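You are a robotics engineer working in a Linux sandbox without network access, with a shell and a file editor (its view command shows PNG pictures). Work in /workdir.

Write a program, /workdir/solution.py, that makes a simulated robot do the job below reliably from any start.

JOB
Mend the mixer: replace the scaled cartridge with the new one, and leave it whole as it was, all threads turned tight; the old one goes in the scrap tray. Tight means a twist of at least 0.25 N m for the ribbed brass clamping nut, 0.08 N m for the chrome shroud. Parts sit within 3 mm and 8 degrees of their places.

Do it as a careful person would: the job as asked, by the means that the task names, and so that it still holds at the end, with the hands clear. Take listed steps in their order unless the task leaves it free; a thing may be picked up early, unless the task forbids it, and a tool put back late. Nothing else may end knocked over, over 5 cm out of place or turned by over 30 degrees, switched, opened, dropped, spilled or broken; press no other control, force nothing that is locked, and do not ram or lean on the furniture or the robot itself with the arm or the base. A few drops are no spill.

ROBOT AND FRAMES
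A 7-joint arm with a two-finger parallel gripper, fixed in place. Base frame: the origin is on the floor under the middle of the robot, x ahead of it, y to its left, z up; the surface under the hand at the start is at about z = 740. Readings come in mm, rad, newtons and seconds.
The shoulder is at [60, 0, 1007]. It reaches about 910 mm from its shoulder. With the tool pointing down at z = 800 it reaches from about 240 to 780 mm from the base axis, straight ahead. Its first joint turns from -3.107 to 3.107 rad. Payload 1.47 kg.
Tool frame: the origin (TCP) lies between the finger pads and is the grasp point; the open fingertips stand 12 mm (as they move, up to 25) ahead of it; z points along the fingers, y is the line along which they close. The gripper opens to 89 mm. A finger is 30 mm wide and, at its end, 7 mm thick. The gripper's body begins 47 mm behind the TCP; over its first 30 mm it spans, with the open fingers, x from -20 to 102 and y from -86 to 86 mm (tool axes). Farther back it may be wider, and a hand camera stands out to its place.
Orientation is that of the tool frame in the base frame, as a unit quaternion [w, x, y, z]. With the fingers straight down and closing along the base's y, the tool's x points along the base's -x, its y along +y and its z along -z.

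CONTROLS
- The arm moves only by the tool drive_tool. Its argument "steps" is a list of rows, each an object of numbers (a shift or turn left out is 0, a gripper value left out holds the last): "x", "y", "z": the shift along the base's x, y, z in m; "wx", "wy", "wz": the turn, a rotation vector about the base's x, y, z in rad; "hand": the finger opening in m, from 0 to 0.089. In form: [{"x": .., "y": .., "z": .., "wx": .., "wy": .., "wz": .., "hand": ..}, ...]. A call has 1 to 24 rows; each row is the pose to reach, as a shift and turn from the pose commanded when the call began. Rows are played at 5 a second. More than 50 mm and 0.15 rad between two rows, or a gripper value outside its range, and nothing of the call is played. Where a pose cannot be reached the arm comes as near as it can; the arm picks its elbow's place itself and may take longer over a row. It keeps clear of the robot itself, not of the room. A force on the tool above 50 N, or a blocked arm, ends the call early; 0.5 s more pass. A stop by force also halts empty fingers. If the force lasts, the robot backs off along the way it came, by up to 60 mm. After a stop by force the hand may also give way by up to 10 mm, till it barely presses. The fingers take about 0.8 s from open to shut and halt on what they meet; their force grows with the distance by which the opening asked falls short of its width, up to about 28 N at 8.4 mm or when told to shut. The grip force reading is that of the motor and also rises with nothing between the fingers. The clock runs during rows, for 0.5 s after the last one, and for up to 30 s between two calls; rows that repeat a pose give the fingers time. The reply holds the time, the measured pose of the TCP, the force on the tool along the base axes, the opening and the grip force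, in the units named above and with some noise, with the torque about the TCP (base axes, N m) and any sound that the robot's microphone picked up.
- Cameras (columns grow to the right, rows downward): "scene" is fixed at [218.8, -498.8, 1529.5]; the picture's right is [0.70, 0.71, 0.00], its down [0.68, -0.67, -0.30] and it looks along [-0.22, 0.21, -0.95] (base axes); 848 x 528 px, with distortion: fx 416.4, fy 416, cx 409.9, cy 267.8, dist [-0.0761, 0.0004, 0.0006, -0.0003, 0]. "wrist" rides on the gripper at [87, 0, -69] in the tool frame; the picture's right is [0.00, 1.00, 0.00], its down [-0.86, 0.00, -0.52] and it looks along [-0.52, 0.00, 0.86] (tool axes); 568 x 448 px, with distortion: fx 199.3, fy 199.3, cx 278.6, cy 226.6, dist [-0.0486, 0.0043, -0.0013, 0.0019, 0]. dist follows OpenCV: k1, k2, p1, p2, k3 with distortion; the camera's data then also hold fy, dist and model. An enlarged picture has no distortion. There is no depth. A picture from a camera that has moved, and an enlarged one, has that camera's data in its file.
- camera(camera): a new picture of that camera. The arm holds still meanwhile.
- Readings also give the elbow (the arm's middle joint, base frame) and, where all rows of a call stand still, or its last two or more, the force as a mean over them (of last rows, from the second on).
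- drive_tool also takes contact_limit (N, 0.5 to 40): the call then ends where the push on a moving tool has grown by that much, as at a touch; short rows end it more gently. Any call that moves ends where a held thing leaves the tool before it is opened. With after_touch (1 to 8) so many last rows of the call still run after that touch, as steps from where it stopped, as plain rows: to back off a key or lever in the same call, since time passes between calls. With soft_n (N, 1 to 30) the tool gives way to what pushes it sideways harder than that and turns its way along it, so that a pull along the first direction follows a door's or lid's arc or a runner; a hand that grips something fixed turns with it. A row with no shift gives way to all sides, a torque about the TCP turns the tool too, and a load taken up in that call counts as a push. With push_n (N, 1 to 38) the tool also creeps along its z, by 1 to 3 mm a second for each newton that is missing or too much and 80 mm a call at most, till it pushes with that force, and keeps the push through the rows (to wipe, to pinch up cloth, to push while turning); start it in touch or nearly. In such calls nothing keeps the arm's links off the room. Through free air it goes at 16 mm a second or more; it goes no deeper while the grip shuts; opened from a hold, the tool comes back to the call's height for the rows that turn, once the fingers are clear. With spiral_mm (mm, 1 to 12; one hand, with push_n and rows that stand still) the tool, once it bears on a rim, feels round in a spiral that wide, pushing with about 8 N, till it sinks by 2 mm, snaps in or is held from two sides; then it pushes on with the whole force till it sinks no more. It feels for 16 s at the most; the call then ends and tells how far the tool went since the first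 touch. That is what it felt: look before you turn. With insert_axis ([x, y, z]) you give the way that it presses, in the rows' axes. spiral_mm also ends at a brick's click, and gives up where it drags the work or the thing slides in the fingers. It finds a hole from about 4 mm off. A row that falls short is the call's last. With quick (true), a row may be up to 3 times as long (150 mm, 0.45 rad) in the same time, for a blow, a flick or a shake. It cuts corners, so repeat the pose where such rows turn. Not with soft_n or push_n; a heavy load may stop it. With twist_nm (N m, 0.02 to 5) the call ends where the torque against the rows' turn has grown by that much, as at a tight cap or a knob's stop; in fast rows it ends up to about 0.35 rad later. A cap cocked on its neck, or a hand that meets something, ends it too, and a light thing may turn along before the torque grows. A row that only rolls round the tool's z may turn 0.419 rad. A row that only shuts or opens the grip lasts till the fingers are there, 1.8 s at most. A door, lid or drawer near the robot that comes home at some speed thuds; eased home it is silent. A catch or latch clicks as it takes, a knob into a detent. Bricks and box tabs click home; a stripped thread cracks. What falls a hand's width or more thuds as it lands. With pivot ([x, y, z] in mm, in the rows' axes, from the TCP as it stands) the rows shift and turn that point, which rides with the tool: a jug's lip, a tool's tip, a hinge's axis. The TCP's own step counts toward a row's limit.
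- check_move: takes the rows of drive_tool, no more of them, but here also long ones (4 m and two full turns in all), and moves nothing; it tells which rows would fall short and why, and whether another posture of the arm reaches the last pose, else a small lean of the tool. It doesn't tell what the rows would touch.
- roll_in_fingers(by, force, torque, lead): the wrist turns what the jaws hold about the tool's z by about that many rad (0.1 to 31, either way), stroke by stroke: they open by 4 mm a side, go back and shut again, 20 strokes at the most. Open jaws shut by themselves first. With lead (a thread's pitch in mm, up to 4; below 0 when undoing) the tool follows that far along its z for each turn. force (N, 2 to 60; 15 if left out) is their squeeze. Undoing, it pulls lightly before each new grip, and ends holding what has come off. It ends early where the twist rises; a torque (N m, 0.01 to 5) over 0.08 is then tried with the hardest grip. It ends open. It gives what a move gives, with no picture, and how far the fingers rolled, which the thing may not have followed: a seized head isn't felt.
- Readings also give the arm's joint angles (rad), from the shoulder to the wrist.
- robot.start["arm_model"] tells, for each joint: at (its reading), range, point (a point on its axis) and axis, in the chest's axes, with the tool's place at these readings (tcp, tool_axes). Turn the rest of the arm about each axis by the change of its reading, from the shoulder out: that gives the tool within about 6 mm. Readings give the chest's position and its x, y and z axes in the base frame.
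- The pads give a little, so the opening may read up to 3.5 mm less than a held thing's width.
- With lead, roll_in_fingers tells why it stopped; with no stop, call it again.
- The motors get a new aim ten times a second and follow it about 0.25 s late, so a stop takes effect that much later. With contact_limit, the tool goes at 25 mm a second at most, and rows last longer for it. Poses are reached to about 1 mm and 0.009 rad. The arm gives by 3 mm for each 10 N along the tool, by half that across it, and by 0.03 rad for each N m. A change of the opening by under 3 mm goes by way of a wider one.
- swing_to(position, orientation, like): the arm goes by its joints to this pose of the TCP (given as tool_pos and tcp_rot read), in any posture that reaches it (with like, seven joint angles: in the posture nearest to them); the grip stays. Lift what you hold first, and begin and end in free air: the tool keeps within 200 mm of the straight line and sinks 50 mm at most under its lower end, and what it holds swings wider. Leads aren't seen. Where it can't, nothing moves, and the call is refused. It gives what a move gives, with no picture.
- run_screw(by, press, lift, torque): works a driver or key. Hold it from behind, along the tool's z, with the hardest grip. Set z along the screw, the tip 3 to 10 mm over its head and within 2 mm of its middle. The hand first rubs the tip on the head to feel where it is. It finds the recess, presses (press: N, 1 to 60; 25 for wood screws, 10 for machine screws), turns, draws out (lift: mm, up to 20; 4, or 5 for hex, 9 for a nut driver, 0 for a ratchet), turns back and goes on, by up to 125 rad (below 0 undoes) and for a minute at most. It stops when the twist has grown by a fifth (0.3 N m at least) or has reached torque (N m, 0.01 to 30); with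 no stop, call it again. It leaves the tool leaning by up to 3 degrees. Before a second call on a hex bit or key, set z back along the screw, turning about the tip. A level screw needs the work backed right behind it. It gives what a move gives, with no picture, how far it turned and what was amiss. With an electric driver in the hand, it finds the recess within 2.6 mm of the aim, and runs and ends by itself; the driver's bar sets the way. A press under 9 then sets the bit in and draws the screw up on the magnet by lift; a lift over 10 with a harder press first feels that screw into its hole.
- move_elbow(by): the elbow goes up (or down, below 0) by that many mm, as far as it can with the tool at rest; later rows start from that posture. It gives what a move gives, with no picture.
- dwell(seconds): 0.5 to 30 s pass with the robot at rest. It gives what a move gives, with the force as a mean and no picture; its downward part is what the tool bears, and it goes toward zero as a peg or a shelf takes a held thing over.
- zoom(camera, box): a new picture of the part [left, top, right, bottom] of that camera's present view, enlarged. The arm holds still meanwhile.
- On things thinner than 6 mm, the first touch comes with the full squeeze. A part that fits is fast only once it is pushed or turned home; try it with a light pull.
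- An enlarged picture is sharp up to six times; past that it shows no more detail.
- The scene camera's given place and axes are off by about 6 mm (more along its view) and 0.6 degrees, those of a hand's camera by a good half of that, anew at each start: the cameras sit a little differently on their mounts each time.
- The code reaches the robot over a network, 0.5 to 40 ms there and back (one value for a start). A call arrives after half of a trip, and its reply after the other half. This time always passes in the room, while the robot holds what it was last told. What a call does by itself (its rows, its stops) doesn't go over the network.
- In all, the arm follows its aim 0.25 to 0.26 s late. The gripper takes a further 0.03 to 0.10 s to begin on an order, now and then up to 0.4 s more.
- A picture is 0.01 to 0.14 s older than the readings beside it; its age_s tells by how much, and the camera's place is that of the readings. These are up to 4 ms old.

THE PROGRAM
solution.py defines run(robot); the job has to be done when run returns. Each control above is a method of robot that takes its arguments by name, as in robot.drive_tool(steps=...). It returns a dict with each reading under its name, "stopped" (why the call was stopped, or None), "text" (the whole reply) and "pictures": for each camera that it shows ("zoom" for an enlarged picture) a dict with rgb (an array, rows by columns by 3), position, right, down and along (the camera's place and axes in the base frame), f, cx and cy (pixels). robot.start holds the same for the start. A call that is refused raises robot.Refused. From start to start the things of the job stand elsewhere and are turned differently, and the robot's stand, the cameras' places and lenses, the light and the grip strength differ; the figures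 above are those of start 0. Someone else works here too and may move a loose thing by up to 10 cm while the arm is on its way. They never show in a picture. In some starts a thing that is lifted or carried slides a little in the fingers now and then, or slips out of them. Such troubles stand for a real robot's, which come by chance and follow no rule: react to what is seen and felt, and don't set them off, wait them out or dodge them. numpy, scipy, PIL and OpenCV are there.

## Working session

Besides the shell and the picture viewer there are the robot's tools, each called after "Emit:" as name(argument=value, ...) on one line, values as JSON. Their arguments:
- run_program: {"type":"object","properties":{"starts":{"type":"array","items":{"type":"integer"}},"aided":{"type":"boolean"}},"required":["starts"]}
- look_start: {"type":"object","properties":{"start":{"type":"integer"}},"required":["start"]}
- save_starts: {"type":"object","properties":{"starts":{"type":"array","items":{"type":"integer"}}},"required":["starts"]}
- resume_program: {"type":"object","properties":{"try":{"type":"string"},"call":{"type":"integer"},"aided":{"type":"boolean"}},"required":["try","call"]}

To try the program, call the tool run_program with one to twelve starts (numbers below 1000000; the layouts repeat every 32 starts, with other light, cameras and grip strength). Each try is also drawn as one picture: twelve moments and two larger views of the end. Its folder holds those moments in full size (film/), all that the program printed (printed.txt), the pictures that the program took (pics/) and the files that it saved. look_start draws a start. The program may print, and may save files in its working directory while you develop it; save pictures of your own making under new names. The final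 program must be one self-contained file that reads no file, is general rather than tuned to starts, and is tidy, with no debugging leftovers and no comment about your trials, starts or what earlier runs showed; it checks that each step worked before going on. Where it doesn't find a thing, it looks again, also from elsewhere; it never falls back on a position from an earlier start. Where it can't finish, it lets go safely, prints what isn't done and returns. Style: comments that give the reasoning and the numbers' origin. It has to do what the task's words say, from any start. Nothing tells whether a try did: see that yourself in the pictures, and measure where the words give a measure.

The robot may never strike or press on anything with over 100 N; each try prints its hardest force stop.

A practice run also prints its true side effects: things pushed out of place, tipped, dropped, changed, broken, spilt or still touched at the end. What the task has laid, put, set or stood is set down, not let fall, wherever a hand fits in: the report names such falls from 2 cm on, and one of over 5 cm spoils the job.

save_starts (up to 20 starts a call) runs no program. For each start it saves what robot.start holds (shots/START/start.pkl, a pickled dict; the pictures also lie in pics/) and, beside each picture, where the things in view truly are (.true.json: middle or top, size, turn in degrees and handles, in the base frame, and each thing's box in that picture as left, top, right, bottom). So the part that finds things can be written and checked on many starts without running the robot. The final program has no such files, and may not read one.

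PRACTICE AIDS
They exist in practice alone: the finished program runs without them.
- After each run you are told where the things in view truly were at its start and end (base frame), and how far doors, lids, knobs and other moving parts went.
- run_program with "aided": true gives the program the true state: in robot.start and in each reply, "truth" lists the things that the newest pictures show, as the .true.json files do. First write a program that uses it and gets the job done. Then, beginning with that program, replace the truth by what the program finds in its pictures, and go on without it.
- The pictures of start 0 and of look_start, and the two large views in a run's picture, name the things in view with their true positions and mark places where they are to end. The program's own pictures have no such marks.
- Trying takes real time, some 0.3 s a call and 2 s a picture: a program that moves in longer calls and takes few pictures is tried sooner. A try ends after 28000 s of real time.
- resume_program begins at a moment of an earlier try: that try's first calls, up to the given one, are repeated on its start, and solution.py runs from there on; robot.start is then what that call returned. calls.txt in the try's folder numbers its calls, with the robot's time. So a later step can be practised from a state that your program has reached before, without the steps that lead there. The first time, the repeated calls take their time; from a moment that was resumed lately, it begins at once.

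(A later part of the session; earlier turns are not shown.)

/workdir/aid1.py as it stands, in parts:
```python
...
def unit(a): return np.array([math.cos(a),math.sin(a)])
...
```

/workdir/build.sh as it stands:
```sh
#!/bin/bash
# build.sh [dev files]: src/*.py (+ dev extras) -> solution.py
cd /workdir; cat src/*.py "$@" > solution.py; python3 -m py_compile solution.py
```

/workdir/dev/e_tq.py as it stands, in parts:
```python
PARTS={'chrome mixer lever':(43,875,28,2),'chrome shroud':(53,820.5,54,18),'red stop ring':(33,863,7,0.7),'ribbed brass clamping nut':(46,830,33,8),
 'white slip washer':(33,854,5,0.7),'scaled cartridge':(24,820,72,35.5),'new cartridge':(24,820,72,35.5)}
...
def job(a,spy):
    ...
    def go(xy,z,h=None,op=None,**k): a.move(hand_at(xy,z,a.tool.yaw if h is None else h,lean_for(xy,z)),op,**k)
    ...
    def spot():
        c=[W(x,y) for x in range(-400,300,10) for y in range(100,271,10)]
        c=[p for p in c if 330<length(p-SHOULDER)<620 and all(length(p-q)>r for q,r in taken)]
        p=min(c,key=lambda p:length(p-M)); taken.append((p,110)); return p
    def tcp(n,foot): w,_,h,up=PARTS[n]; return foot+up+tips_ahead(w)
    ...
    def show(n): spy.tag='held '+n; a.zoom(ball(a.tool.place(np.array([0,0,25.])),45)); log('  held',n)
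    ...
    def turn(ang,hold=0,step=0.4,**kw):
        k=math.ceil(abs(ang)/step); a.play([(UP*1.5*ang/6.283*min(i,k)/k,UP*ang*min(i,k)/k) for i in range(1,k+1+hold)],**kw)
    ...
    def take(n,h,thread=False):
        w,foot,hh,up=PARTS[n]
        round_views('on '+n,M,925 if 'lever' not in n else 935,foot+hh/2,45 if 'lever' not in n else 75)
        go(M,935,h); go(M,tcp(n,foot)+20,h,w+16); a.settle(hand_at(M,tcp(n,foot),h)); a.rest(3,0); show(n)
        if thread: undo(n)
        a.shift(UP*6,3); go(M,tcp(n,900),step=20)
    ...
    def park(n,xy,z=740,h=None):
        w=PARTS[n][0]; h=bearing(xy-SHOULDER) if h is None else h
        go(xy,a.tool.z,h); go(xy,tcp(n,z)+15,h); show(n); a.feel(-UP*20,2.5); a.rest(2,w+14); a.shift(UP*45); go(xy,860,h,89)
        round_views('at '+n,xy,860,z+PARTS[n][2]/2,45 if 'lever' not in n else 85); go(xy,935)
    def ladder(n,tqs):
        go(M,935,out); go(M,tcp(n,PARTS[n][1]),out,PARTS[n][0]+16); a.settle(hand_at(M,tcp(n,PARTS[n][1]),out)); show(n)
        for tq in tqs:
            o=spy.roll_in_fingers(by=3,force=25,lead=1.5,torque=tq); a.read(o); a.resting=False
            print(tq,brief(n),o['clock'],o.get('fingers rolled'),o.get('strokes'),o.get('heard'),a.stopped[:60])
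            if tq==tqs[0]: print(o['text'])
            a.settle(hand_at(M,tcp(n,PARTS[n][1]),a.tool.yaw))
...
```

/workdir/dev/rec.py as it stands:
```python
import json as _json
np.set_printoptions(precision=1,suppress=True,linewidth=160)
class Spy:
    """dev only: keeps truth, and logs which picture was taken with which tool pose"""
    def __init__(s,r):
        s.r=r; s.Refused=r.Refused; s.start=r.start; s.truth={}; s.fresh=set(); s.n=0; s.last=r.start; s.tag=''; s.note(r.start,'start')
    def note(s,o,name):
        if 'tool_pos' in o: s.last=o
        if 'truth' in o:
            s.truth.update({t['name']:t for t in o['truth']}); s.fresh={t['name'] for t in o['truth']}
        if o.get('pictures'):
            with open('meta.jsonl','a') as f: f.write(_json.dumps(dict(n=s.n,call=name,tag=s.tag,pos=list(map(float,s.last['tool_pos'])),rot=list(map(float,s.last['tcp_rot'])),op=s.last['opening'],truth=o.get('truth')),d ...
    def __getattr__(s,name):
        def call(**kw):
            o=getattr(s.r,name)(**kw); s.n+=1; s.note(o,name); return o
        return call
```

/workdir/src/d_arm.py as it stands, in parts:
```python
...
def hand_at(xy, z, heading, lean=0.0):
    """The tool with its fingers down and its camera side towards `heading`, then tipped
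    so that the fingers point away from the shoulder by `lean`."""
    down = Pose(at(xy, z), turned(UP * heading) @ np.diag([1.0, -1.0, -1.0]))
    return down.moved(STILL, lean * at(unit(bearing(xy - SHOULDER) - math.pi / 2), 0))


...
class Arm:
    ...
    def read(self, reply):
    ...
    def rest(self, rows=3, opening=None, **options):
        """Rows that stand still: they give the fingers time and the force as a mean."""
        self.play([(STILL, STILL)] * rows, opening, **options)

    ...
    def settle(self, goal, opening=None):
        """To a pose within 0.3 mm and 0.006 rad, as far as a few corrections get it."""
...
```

View /workdir/runs/018_start12/film.png

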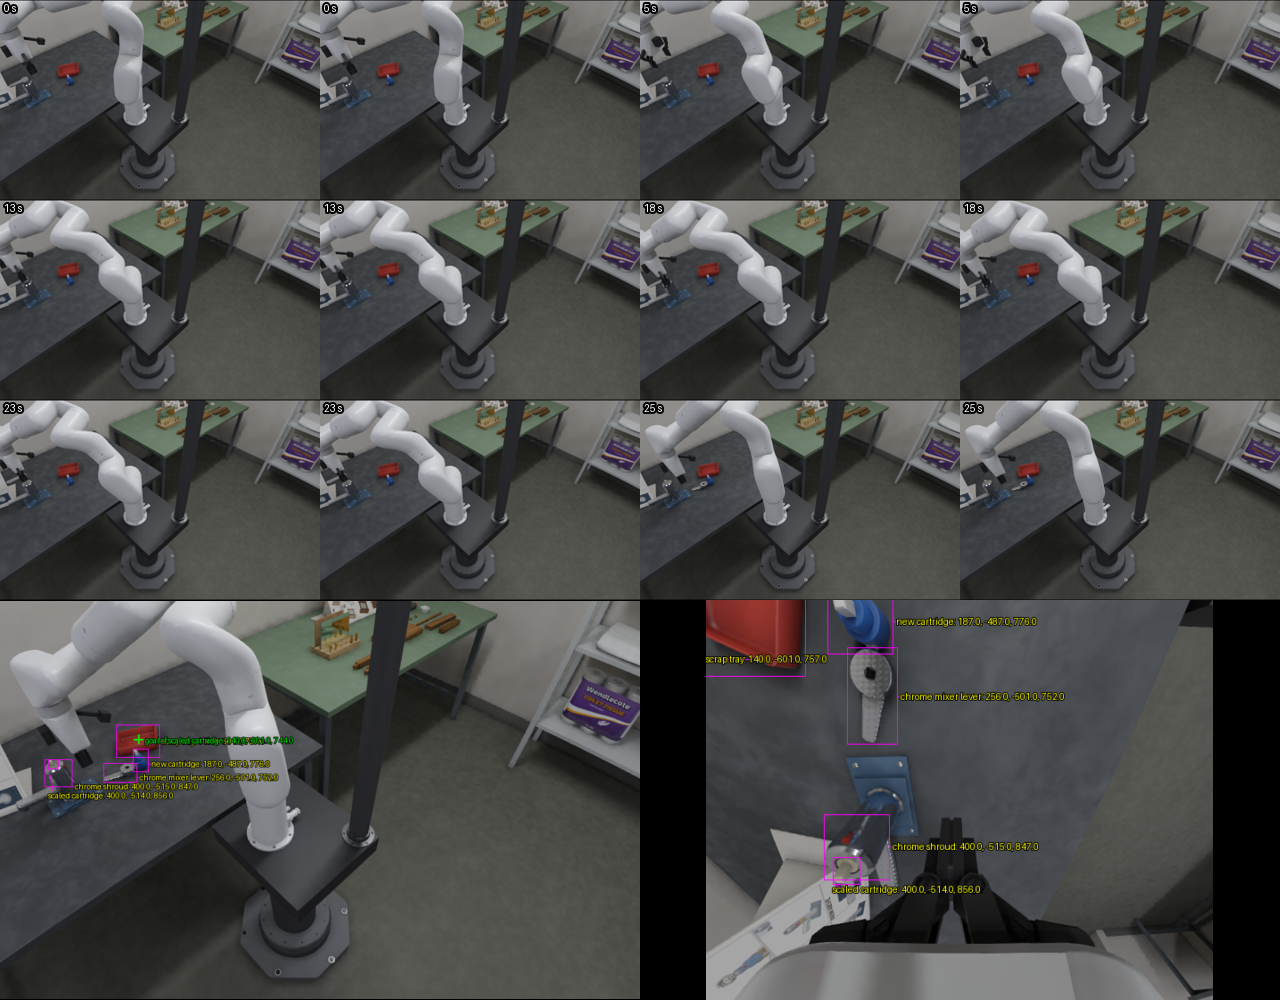

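```bash
cd /workdir && cat runs/018_start12/calls.txt | tail -5; python3 - <<'E'
s=open('/workdir/dev/e_tq.py').read()
a=s.index("    def ladder(")
s=s[:a]+'''    def curve(n):
        go(M,935,out); go(M,tcp(n,PARTS[n][1]),out,PARTS[n][0]+16); a.settle(hand_at(M,tcp(n,PARTS[n][1]),out)); show(n); a.rest(3,0)
        for ang,cnt in ((3,20),(-3,32),(3,25)):
            for k in range(cnt):
                turn(math.radians(ang),step=0.03); T=[a.twist]; a.rest(1); T.append(a.twist)
                with open('curve.txt','a') as f: print(n[-3:],ang,spy.truth[n]['yaw'],round(math.degrees(a.tool.yaw),1),*T,a.opening,spy.last['finger_force'],spy.last.get('heard'),file=f)
    n='chrome mixer lever'; take(n,L+math.pi); p=spot(); taken.append((p+60*unit(L),80)); park(n,p,h=L+math.pi)
    curve('chrome shroud'); a.rest(2,70)
    for n in ('chrome shroud','red stop ring'):
        take(n,out,'shroud' in n); park(n,spot())
    curve('ribbed brass clamping nut')
    a.rest(2,80); go(M,935)
'''
open('/workdir/dev/e_tq.py','w').write(s)
E
./build.sh dev/rec.py dev/e_tq.py
```

```text
14 20.3 s drive_tool
15 20.3 s zoom
16 22.0 s drive_tool
17 22.9 s drive_tool
18 25.2 s drive_tool
```

Emit:
run_program(starts=[3,16], aided=true)

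```text
start 3: the program ran to its end; ended at 429 s after 450 calls; force stops 0; side effects: none; picture: runs/019_start3/film.png
truly, at the start (base frame, mm): new cartridge middle [415.0, 219.0, 776.0], turned 45.0 degrees; chrome mixer lever middle [565.0, 429.0, 891.0], turned -90.0 degrees; chrome shroud middle [565.0, 400.0, 847.0], turned -90.0 degrees; scrap top [622.0, 220.0, 744.0], turned -77.0 degrees
truly, at the end (base frame, mm): new cartridge middle [415.0, 219.0, 776.0], turned 45.0 degrees; white slip washer middle [565.0, 400.0, 856.0], turned -90.0 degrees; red stop ring middle [355.0, 390.0, 743.0], turned -77.0 degrees; chrome mixer lever middle [455.0, 359.0, 756.0], turned -91.0 degrees; ribbed brass clamping nut middle [565.0, 400.0, 847.0], turned -43.0 degrees; chrome shroud middle [435.0, 470.0, 767.0], turned 58.0 degrees; scaled cartridge middle [563.0, 400.0, 856.0], turned -90.0 degrees; scrap top [622.0, 220.0, 744.0], turned -77.0 degrees; scrap tray middle [622.0, 220.0, 757.0], turned -77.0 degrees; leaflet middle [897.0, 610.0, 873.0], turned -94.0 degrees
  held t=24.8 p=[565.  400.1 901.4] F=[-0.2  0.1  2.3] T=0.05 op=43.6  ([565.0, 429.0, 891.0], -90.0, 3)
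  held t=30.8 p=[455.2 329.  781.1] F=[ 0.2 -0.1 -1.4] T=0.03 op=43.4  ([455.0, 358.0, 770.0], -90.0, 3)
  held t=48.8 p=[565.4 399.8 860.7] F=[ 0.3  0.2 -0.1] T=-0.01 op=68.8  ([565.0, 400.0, 847.0], -90.0, 0)
  held t=190.9 p=[564.5 399.9 861.2] F=[-2.7 -1.5  0.9] T=-0.02 op=53.9  ([565.0, 400.0, 848.0], -15.0, 0)
chrome shroud break  -0.01 -0.03 -0.01 -0.05 -0.02 -0.04 -0.05 0.00 -0.01 -0.01 -0.03 -0.03 -0.02 -0.03 [-6 z848/861.6 F2.9 T-0.03]
[-6 z848/861.6 F1.1 T-0.03][138 z848/862.1 F0.1 T0.02][-79 z849/862.5 F-0.2 T0.01] pull[-79 z849/862.5 F-2.0 T-0.01]
more [-79 z849/862.5 F-4.8 T-0.01]
[-79 z849/861.7 F-1.2 T-0.02][64 z850/862.4 F-4.2 T-0.01][-153 z851/863.9 F-0.3 T-0.04] pull[-153 z853/865.8 F-0.6 T0.03]
more [-153 z855/867.6 F-0.4 T-0.01]
  held t=252.1 p=[434.6 471.5 796.2] F=[-0.2 -0.1 -0.7] T=0.01 op=53.6  ([435.0, 471.0, 783.0], 58.0, 1)
  held t=270.9 p=[565.4 400.  889.1] F=[-0.  -0.   0.2] T=-0.02 op=33.7  ([565.0, 400.0, 867.0], -91.0, 1)
  held t=278.0 p=[355.2 390.4 780. ] F=[-0.5  0.2  0. ] T=0.01 op=33.7  ([355.0, 390.0, 758.0], -77.0, 1)
  held t=293.8 p=[564.7 400.3 862.3] F=[ 0.  -0.  -0.1] T=0.01 op=62.7  ([565.0, 400.0, 846.0], -90.0, 0)

start 16: the program ran to its end; ended at 413 s after 444 calls; force stops 0; side effects: none; picture: runs/019_start16/film.png
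truly, at the start (base frame, mm): new cartridge middle [183.0, -437.0, 776.0], turned -68.0 degrees; chrome mixer lever middle [329.0, -515.0, 891.0], turned -180.0 degrees; chrome shroud middle [300.0, -515.0, 847.0], turned 180.0 degrees; scrap top [-3.0, -485.0, 744.0], turned -145.0 degrees
truly, at the end (base frame, mm): new cartridge middle [183.0, -437.0, 776.0], turned -68.0 degrees; white slip washer middle [300.0, -515.0, 856.0], turned 180.0 degrees; red stop ring middle [191.0, -325.0, 743.0], turned 176.0 degrees; chrome mixer lever middle [318.0, -386.0, 756.0], turned 179.0 degrees; ribbed brass clamping nut middle [300.0, -515.0, 847.0], turned -146.0 degrees; chrome shroud middle [430.0, -375.0, 767.0], turned -3.0 degrees; scaled cartridge middle [300.0, -514.0, 856.0], turned 180.0 degrees; scrap top [-3.0, -485.0, 744.0], turned -145.0 degrees; scrap tray middle [-3.0, -485.0, 757.0], turned -145.0 degrees; leaflet middle [657.0, -697.0, 873.0], turned 173.0 degrees
  held t=18.7 p=[ 300.  -515.3  901.1] F=[ 0.2  0.  -0.3] T=-0.03 op=43.2  ([329.0, -515.0, 891.0], -180.0, 3)
  held t=24.5 p=[ 289.6 -387.7  780.4] F=[ 0.1 -0.  -1.1] T=0.01 op=43.2  ([319.0, -388.0, 770.0], 180.0, 3)
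  held t=41.7 p=[ 300.1 -515.2  860.7] F=[-0.2 -0.1 -0.2] T=0.01 op=68.8  ([300.0, -515.0, 847.0], 180.0, 0)
  held t=185.2 p=[ 299.8 -514.7  861.1] F=[0.3 0.1 0.1] T=-0.02 op=53.5  ([300.0, -515.0, 848.0], -106.0, 0)
chrome shroud break  0.00 0.00 0.01 0.00 0.00 -0.01 -0.02 -0.02 -0.04 -0.01 -0.02 0.02 -0.03 0.00 [-97 z848/861.6 F2.7 T0.00]
[-97 z848/861.6 F1.0 T-0.01][46 z848/862.0 F0.6 T-0.01][-171 z849/862.6 F-1.0 T-0.01] pull[-171 z849/862.6 F-4.2 T0.03]
[-171 z849/862.0 F-2.0 T0.00][-28 z849/862.7 F-2.6 T0.00][115 z851/863.6 F-0.6 T0.03] pull[115 z851/864.4 F-0.4 T0.02]
more [115 z853/866.4 F-0.8 T0.03]
  held t=240.5 p=[ 430.5 -373.5  795.7] F=[ 0.1 -0.1 -0.5] T=-0.01 op=53.2  ([431.0, -374.0, 782.0], -3.0, 0)
  held t=257.8 p=[ 300.5 -514.2  889.2] F=[-2.3 -0.4  0.1] T=-0.01 op=33.1  ([301.0, -515.0, 866.0], 180.0, 0)
  held t=264.5 p=[ 190.2 -325.1  781.8] F=[0.1 0.3 0.1] T=-0.01 op=33.1  ([190.0, -325.0, 759.0], 177.0, 0)
  held t=279.8 p=[ 300.  -514.5  861.5] F=[0.1 0.1 0.1] T=0.03 op=61.6  ([300.0, -515.0, 846.0], -180.0, 0)
```

```bash
cd /workdir; ls; ls runs | tail -5; head -5 runs/019_start3/curve.txt; wc -l runs/019_start*/curve.txt
```

```text
__pycache__
aid1.py
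aidlib.py
build.sh
data
dev
devlib.py
dv.py
exp.py
keep.sh
lay.py
lay2.py
lg.sh
mont.py
pics
reach.py
runs
shots
show.sh
solution.py
src
start0
survey.py
t1.py
t2.py
t3.py
t4.py
v
017_start3
018_start12
018_start3
019_start16
019_start3
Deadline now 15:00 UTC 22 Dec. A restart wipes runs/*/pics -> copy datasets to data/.
Rivets fitted: (63,33) z 746.55, residual 0.06mm, but plate pose differs 1-2mm/0.3deg from truth at random per start (cause not known yet).
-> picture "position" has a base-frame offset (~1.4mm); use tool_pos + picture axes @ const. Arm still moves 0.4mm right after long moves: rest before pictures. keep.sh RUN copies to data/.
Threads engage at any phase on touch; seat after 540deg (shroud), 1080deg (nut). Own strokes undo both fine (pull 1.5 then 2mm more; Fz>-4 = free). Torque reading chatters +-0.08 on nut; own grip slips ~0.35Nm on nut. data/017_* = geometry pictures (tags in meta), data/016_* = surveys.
oud 3 -87.0 40.9 -0.14 -0.15 53.8 27.6 None
oud 3 -84.0 43.9 -0.17 -0.14 53.8 27.4 None
oud 3 -81.0 47.0 -0.12 -0.12 53.8 27.2 None
oud 3 -78.0 50.1 -0.15 -0.12 53.8 27.7 None
oud 3 -75.0 53.4 -0.09 -0.12 53.8 27.6 None
  154 runs/019_start16/curve.txt
  154 runs/019_start3/curve.txt
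  308 total
```

```bash
cd /workdir; cat src/a_base.py src/b_view.py
```

```text
import math

import cv2
import numpy as np
from scipy import ndimage, optimize
from scipy.spatial.transform import Rotation

# Lengths are in mm, angles in rad, places in the base frame.
SHOULDER = np.array([60.0, 0.0])
TABLE = 740.0
UP = np.array([0.0, 0.0, 1.0])
STILL = np.zeros(3)


class Trouble(Exception):
    """A step did not work out."""


def wrap(angle, period=2 * math.pi):
    return (angle + period / 2) % period - period / 2


def unit(angle):
    return np.array([math.cos(angle), math.sin(angle)])


def bearing(vector):
    return math.atan2(vector[1], vector[0])


def at(xy, z):
    return np.array([xy[0], xy[1], z], float)


def length(vector):
    return float(np.linalg.norm(vector))


def turned(rotvec):
    return Rotation.from_rotvec(rotvec).as_matrix()


def rotvec_of(matrix):
    return Rotation.from_matrix(matrix).as_rotvec()


class Pose:
    """A frame: its origin and, as columns, its axes."""

    def __init__(self, origin, axes=np.eye(3)):
        self.origin, self.axes = np.array(origin, float), axes

    @classmethod
    def upright(cls, xy, z, yaw=0.0):
        return cls(at(xy, z), turned(UP * yaw))

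    def __matmul__(self, other):
        return Pose(self.place(other.origin), self.axes @ other.axes)

    def inverse(self):
        return Pose(-self.origin @ self.axes, self.axes.T)

    def place(self, points):
        return points @ self.axes.T + self.origin

    def local(self, points):
        return (points - self.origin) @ self.axes

    def moved(self, shift, turn=STILL):
        """Shifted, and turned about its own origin, along the outer axes."""
        return Pose(self.origin + shift, turned(turn) @ self.axes)

    def lifted(self, by):
        return self.moved(UP * by)

    @property
    def xy(self):
        return self.origin[:2]

    @property
    def z(self):
        return self.origin[2]

    @property
    def yaw(self):
        return bearing(self.axes[:, 0])

    @property
    def tilt(self):
        return math.acos(min(1.0, abs(self.axes[2, 2])))


# ---------------------------------------------------------------- pictures

def tips_ahead(opening):
    """How far the fingertips stand ahead of the TCP (measured by touching the table)."""
    return float(np.interp(opening, [0, 10, 25, 35, 45, 55, 70, 89], [24.4, 25.3, 25.1, 24.8, 23.6, 22.1, 19, 12.6]))


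def camera_frame(picture):
    """Axes: to the picture's right, down, and along the view."""
    return Pose(picture["position"], np.array([picture[k] for k in ("right", "down", "along")], float).T)


class Camera:
    """The lens of a picture at a given frame."""

    def __init__(self, picture, frame, mount):
        self.height, self.width = picture["rgb"].shape[:2]
        self.focal = np.array([picture["f"], picture.get("fy", picture["f"])])
        self.centre = np.array([picture["cx"], picture["cy"]])
        self.dist = np.array(picture.get("dist", np.zeros(5)), float)
        self.given = frame
        self.remount(mount)

    def remount(self, mount):
        """Corrects the given frame by three shifts and a rotation vector, in its own axes."""
        self.frame = self.given @ Pose(mount[:3], turned(mount[3:]))

    def project(self, points):
        """Pixels of points; far outside the picture for what the lens cannot show."""
        local = self.frame.local(points)
        depth = np.maximum(local[..., 2], 1e-3)
        x, y = local[..., 0] / depth, local[..., 1] / depth
        r2 = x * x + y * y
        k1, k2, p1, p2 = self.dist[:4]
        gain = 1 + k1 * r2 + k2 * r2 * r2
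        pixels = np.stack([x * gain + 2 * p1 * x * y + p2 * (r2 + 2 * x * x),
                           y * gain + p1 * (r2 + 2 * y * y) + 2 * p2 * x * y], -1)
        # The distortion polynomial is no use beyond about 62 degrees off the axis.
        return np.where((r2 < 3.5)[..., None], pixels * self.focal + self.centre, -1e4)

    def pixel_size(self, points):
        return self.frame.local(points)[..., 2] / self.focal[0]


class View(Camera):
    """A picture; for the hand camera with the tool's pose and opening when it was taken."""

    def __init__(self, picture, frame, mount=np.zeros(6), tool=None, opening=0.0):
        super().__init__(picture, frame, mount)
        self.tool, self.opening = tool, opening
        # In logarithms a step in colour has the same size in light and in shade.
        self.log = np.log(picture["rgb"].astype(np.float32) + 12)
        self._slopes = {}

    def sample(self, image, pixels):
        """Interpolated values of an image of this view (rows x columns x channels)."""
        u = np.clip(pixels[..., 0], 0, self.width - 1.001)
        v = np.clip(pixels[..., 1], 0, self.height - 1.001)
        i, j = v.astype(int), u.astype(int)
        a, b = (v - i).astype(np.float32)[..., None], (u - j).astype(np.float32)[..., None]
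        return ((image[i, j] * (1 - b) + image[i, j + 1] * b) * (1 - a)
                + (image[i + 1, j] * (1 - b) + image[i + 1, j + 1] * b) * a)

    def slopes(self, blur):
        """Colour gradients along columns and rows, scaled so that an edge reads as its step."""
        if blur not in self._slopes:
            soft = cv2.GaussianBlur(self.log, (0, 0), blur)
            gain = math.sqrt(2 * math.pi * (blur ** 2 + 1))
            self._slopes[blur] = gain * np.concatenate([np.gradient(soft, axis=1), np.gradient(soft, axis=0)], -1)
        return self._slopes[blur]

    def shows(self, points):
        """Which points are in the picture and not behind the gripper."""
        pixels = self.project(points)
        seen = ((pixels >= 2) & (pixels <= [self.width - 3, self.height - 3])).all(-1)
        if self.tool is None:
            return seen
        eye = self.tool.local(self.frame.origin)
        rays = self.tool.local(points) - eye
        # The fingers fill the slab 16 to each side of the closing line and widen towards the body.
        for x in (16, 0, -16):
            share = (x - eye[0]) / np.minimum(rays[..., 0], -1e-6)
            beside = np.abs(eye[1] + share * rays[..., 1]) - self.opening / 2
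            behind = tips_ahead(self.opening) + 1.5 - (eye[2] + share * rays[..., 2])
            finger = (behind > 0) & (beside > -1.5) & (beside < 14 + behind)
            seen &= ~((share < 1) & (finger | (behind > 52 - x)))
        return seen


class Map:
    """A view laid flat on a level plane, with its colours taken relative to the grey table top."""

    def __init__(self, view, middle, half, cell, z, grey=None):
        ticks = np.arange(-half, half + cell / 2, cell)
        self.cell = cell
        self.xy = np.stack(np.meshgrid(ticks, ticks), -1) + middle
        points = np.dstack([self.xy, np.full(self.xy.shape[:2], z)])
        self.seen = view.shows(points)
        log = view.sample(view.log, view.project(points))
        if grey is None:
            # The table covers most of every map, so the median is its colour.
            grey = np.median(log[self.seen], axis=0) if self.seen.any() else np.zeros(3)
        self.grey = grey
        self.colour = (log - grey) * self.seen[..., None]
        red, green, blue = np.moveaxis(self.colour, -1, 0)
        self.light = (red + green + blue) / 3
        self.blueness = blue - red
        self.steel = (blue - red > 0.16) & (blue - red < 0.75) & (blue - green > 0.04) & (green - red > 0.04)
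        self.blue = (blue - red > 0.8) & (blue - green > 0.3)
        self.red = (red - green > 0.4) & (green - blue < 0.25)
        self.brass = (green - blue > 0.3) & (red - green > 0.0)
        self.white = (self.light > 0.45) & (np.ptp(self.colour, axis=-1) < 0.25)
        self.bare = self.seen & (np.abs(self.light) < 0.45) & (np.ptp(self.colour, axis=-1) < 0.13)

    def blobs(self, mask, least):
        """The places of each patch of a mask that covers `least` mm^2 or more, largest first."""
        labels, count = ndimage.label(mask)
        sizes = np.bincount(labels.ravel(), minlength=count + 1)[1:] * self.cell ** 2
        return [self.xy[labels == k + 1] for k in np.argsort(-sizes) if sizes[k] >= least]


# The mixer's steel-blue plate is 150 x 90, centred on the axis, with a rivet of 8.5 near each corner.
PLATE = np.array([75.0, 45.0])
RIVETS = np.array([[63.0, 33.0], [63.0, -33.0], [-63.0, 33.0], [-63.0, -33.0]])
RIVET_Z = 746.5


def plate_candidates(flat):
    """(score, middle, direction of the long side) of steel-blue rectangles with bare table round them."""
    n = int(115 / flat.cell)
    grid = np.stack(np.meshgrid(*[np.arange(-n, n + 1) * flat.cell] * 2), -1)
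    steel = flat.steel.astype(np.float32)
    # The mixer hides a part of the plate and of the table, so what is neither counts for little.
    other = flat.steel + 0.4 * (flat.seen & ~flat.bare & ~flat.steel).astype(np.float32)
    angles = np.arange(0, math.pi, math.pi / 36)
    scores = []
    for angle in angles:
        beyond = np.maximum(np.abs(grid @ unit(angle)) - PLATE[0], np.abs(grid @ unit(angle + math.pi / 2)) - PLATE[1])
        inner, rim = (beyond < 0).astype(np.float32), ((beyond > 0) & (beyond < 22)).astype(np.float32)
        scores.append(cv2.filter2D(steel, -1, inner / inner.sum()) - cv2.filter2D(other, -1, 1.5 * rim / rim.sum()))
    best, which = np.max(scores, axis=0), np.argmax(scores, axis=0)
    reach = np.linalg.norm(flat.xy - SHOULDER, axis=-1)
    peaks = (best == ndimage.maximum_filter(best, n)) & (best > 0.12) & (reach > 300) & (reach < 800)
    return sorted(((float(best[i, j]), flat.xy[i, j], angles[which[i, j]]) for i, j in np.argwhere(peaks)),
                  key=lambda found: -found[0])


def rivet_places(pose):
    """The rivets of a plate at pose (x, y, direction)."""
    xy = pose[:2] + RIVETS @ np.array([unit(pose[2]), unit(pose[2] + math.pi / 2)])
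    return np.column_stack([xy, np.full(4, RIVET_Z)])


def find_rivet(view, guess, within):
    """The pixel of the grey disc on steel blue near a guessed place, or None."""
    flat = Map(view, guess[:2], within + 9, 0.25, RIVET_Z, grey=np.zeros(3))
    radius = np.hypot(*np.meshgrid(*[np.arange(-32, 33) * flat.cell] * 2))
    disc, rim = np.clip(4.5 - radius, 0, 0.5), np.clip(1.9 - np.abs(radius - 6.1), 0, 0.5)
    disc, rim = (disc / disc.sum()).astype(np.float32), (rim / rim.sum()).astype(np.float32)
    blueness = flat.blueness.astype(np.float32)
    around = cv2.filter2D(blueness, -1, rim)
    spread = np.sqrt(np.maximum(cv2.filter2D(blueness ** 2, -1, rim) - around ** 2, 0))
    contrast = around - cv2.filter2D(blueness, -1, disc)
    # An uneven surround means the plate's edge or the chrome body, not a rivet.
    score = contrast - 2 * spread
    whole = cv2.filter2D(flat.seen.astype(np.float32), -1, rim) > 0.99
    score[~whole | (np.linalg.norm(flat.xy - guess[:2], axis=-1) > within)] = -1
    i, j = np.unravel_index(np.argmax(score), score.shape)
    if score[i, j] < 0.1:
        return None
    near = np.s_[i - 4:i + 5, j - 4:j + 5]
    weight = np.maximum(contrast[near] - 0.9 * contrast[near].max(), 0)
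    return view.project(at(np.tensordot(weight, flat.xy[near], 2) / weight.sum(), RIVET_Z))


def fit_plate(sightings, pose):
    """The plate's pose and the hand camera's mount error from (view, rivet number, pixel).
    Seen from several sides, an error of the mount turns with the hand while the plate stays."""
    def misses(p):
        rivets = rivet_places(p[:3])
        for view, _, _ in sightings:
            view.remount(p[3:])
        return np.array([(view.project(rivets[k]) - pixel) * view.pixel_size(rivets[k])
                         for view, k, pixel in sightings])

    def residuals(p):
        # Rivets are measured to about 0.1 mm; the mount is off by about 3 mm and 0.006 rad.
        return np.concatenate([misses(p).ravel() / 0.1, p[3:6] / 3, p[6:] / 0.006])

    fit = optimize.least_squares(residuals, np.concatenate([pose, np.zeros(6)]), loss="soft_l1", f_scale=2,
                                 x_scale=[1, 1, 0.01, 1, 1, 1, 0.005, 0.005, 0.005])
    return fit.x[:3], fit.x[3:], np.linalg.norm(misses(fit.x), axis=1)
```

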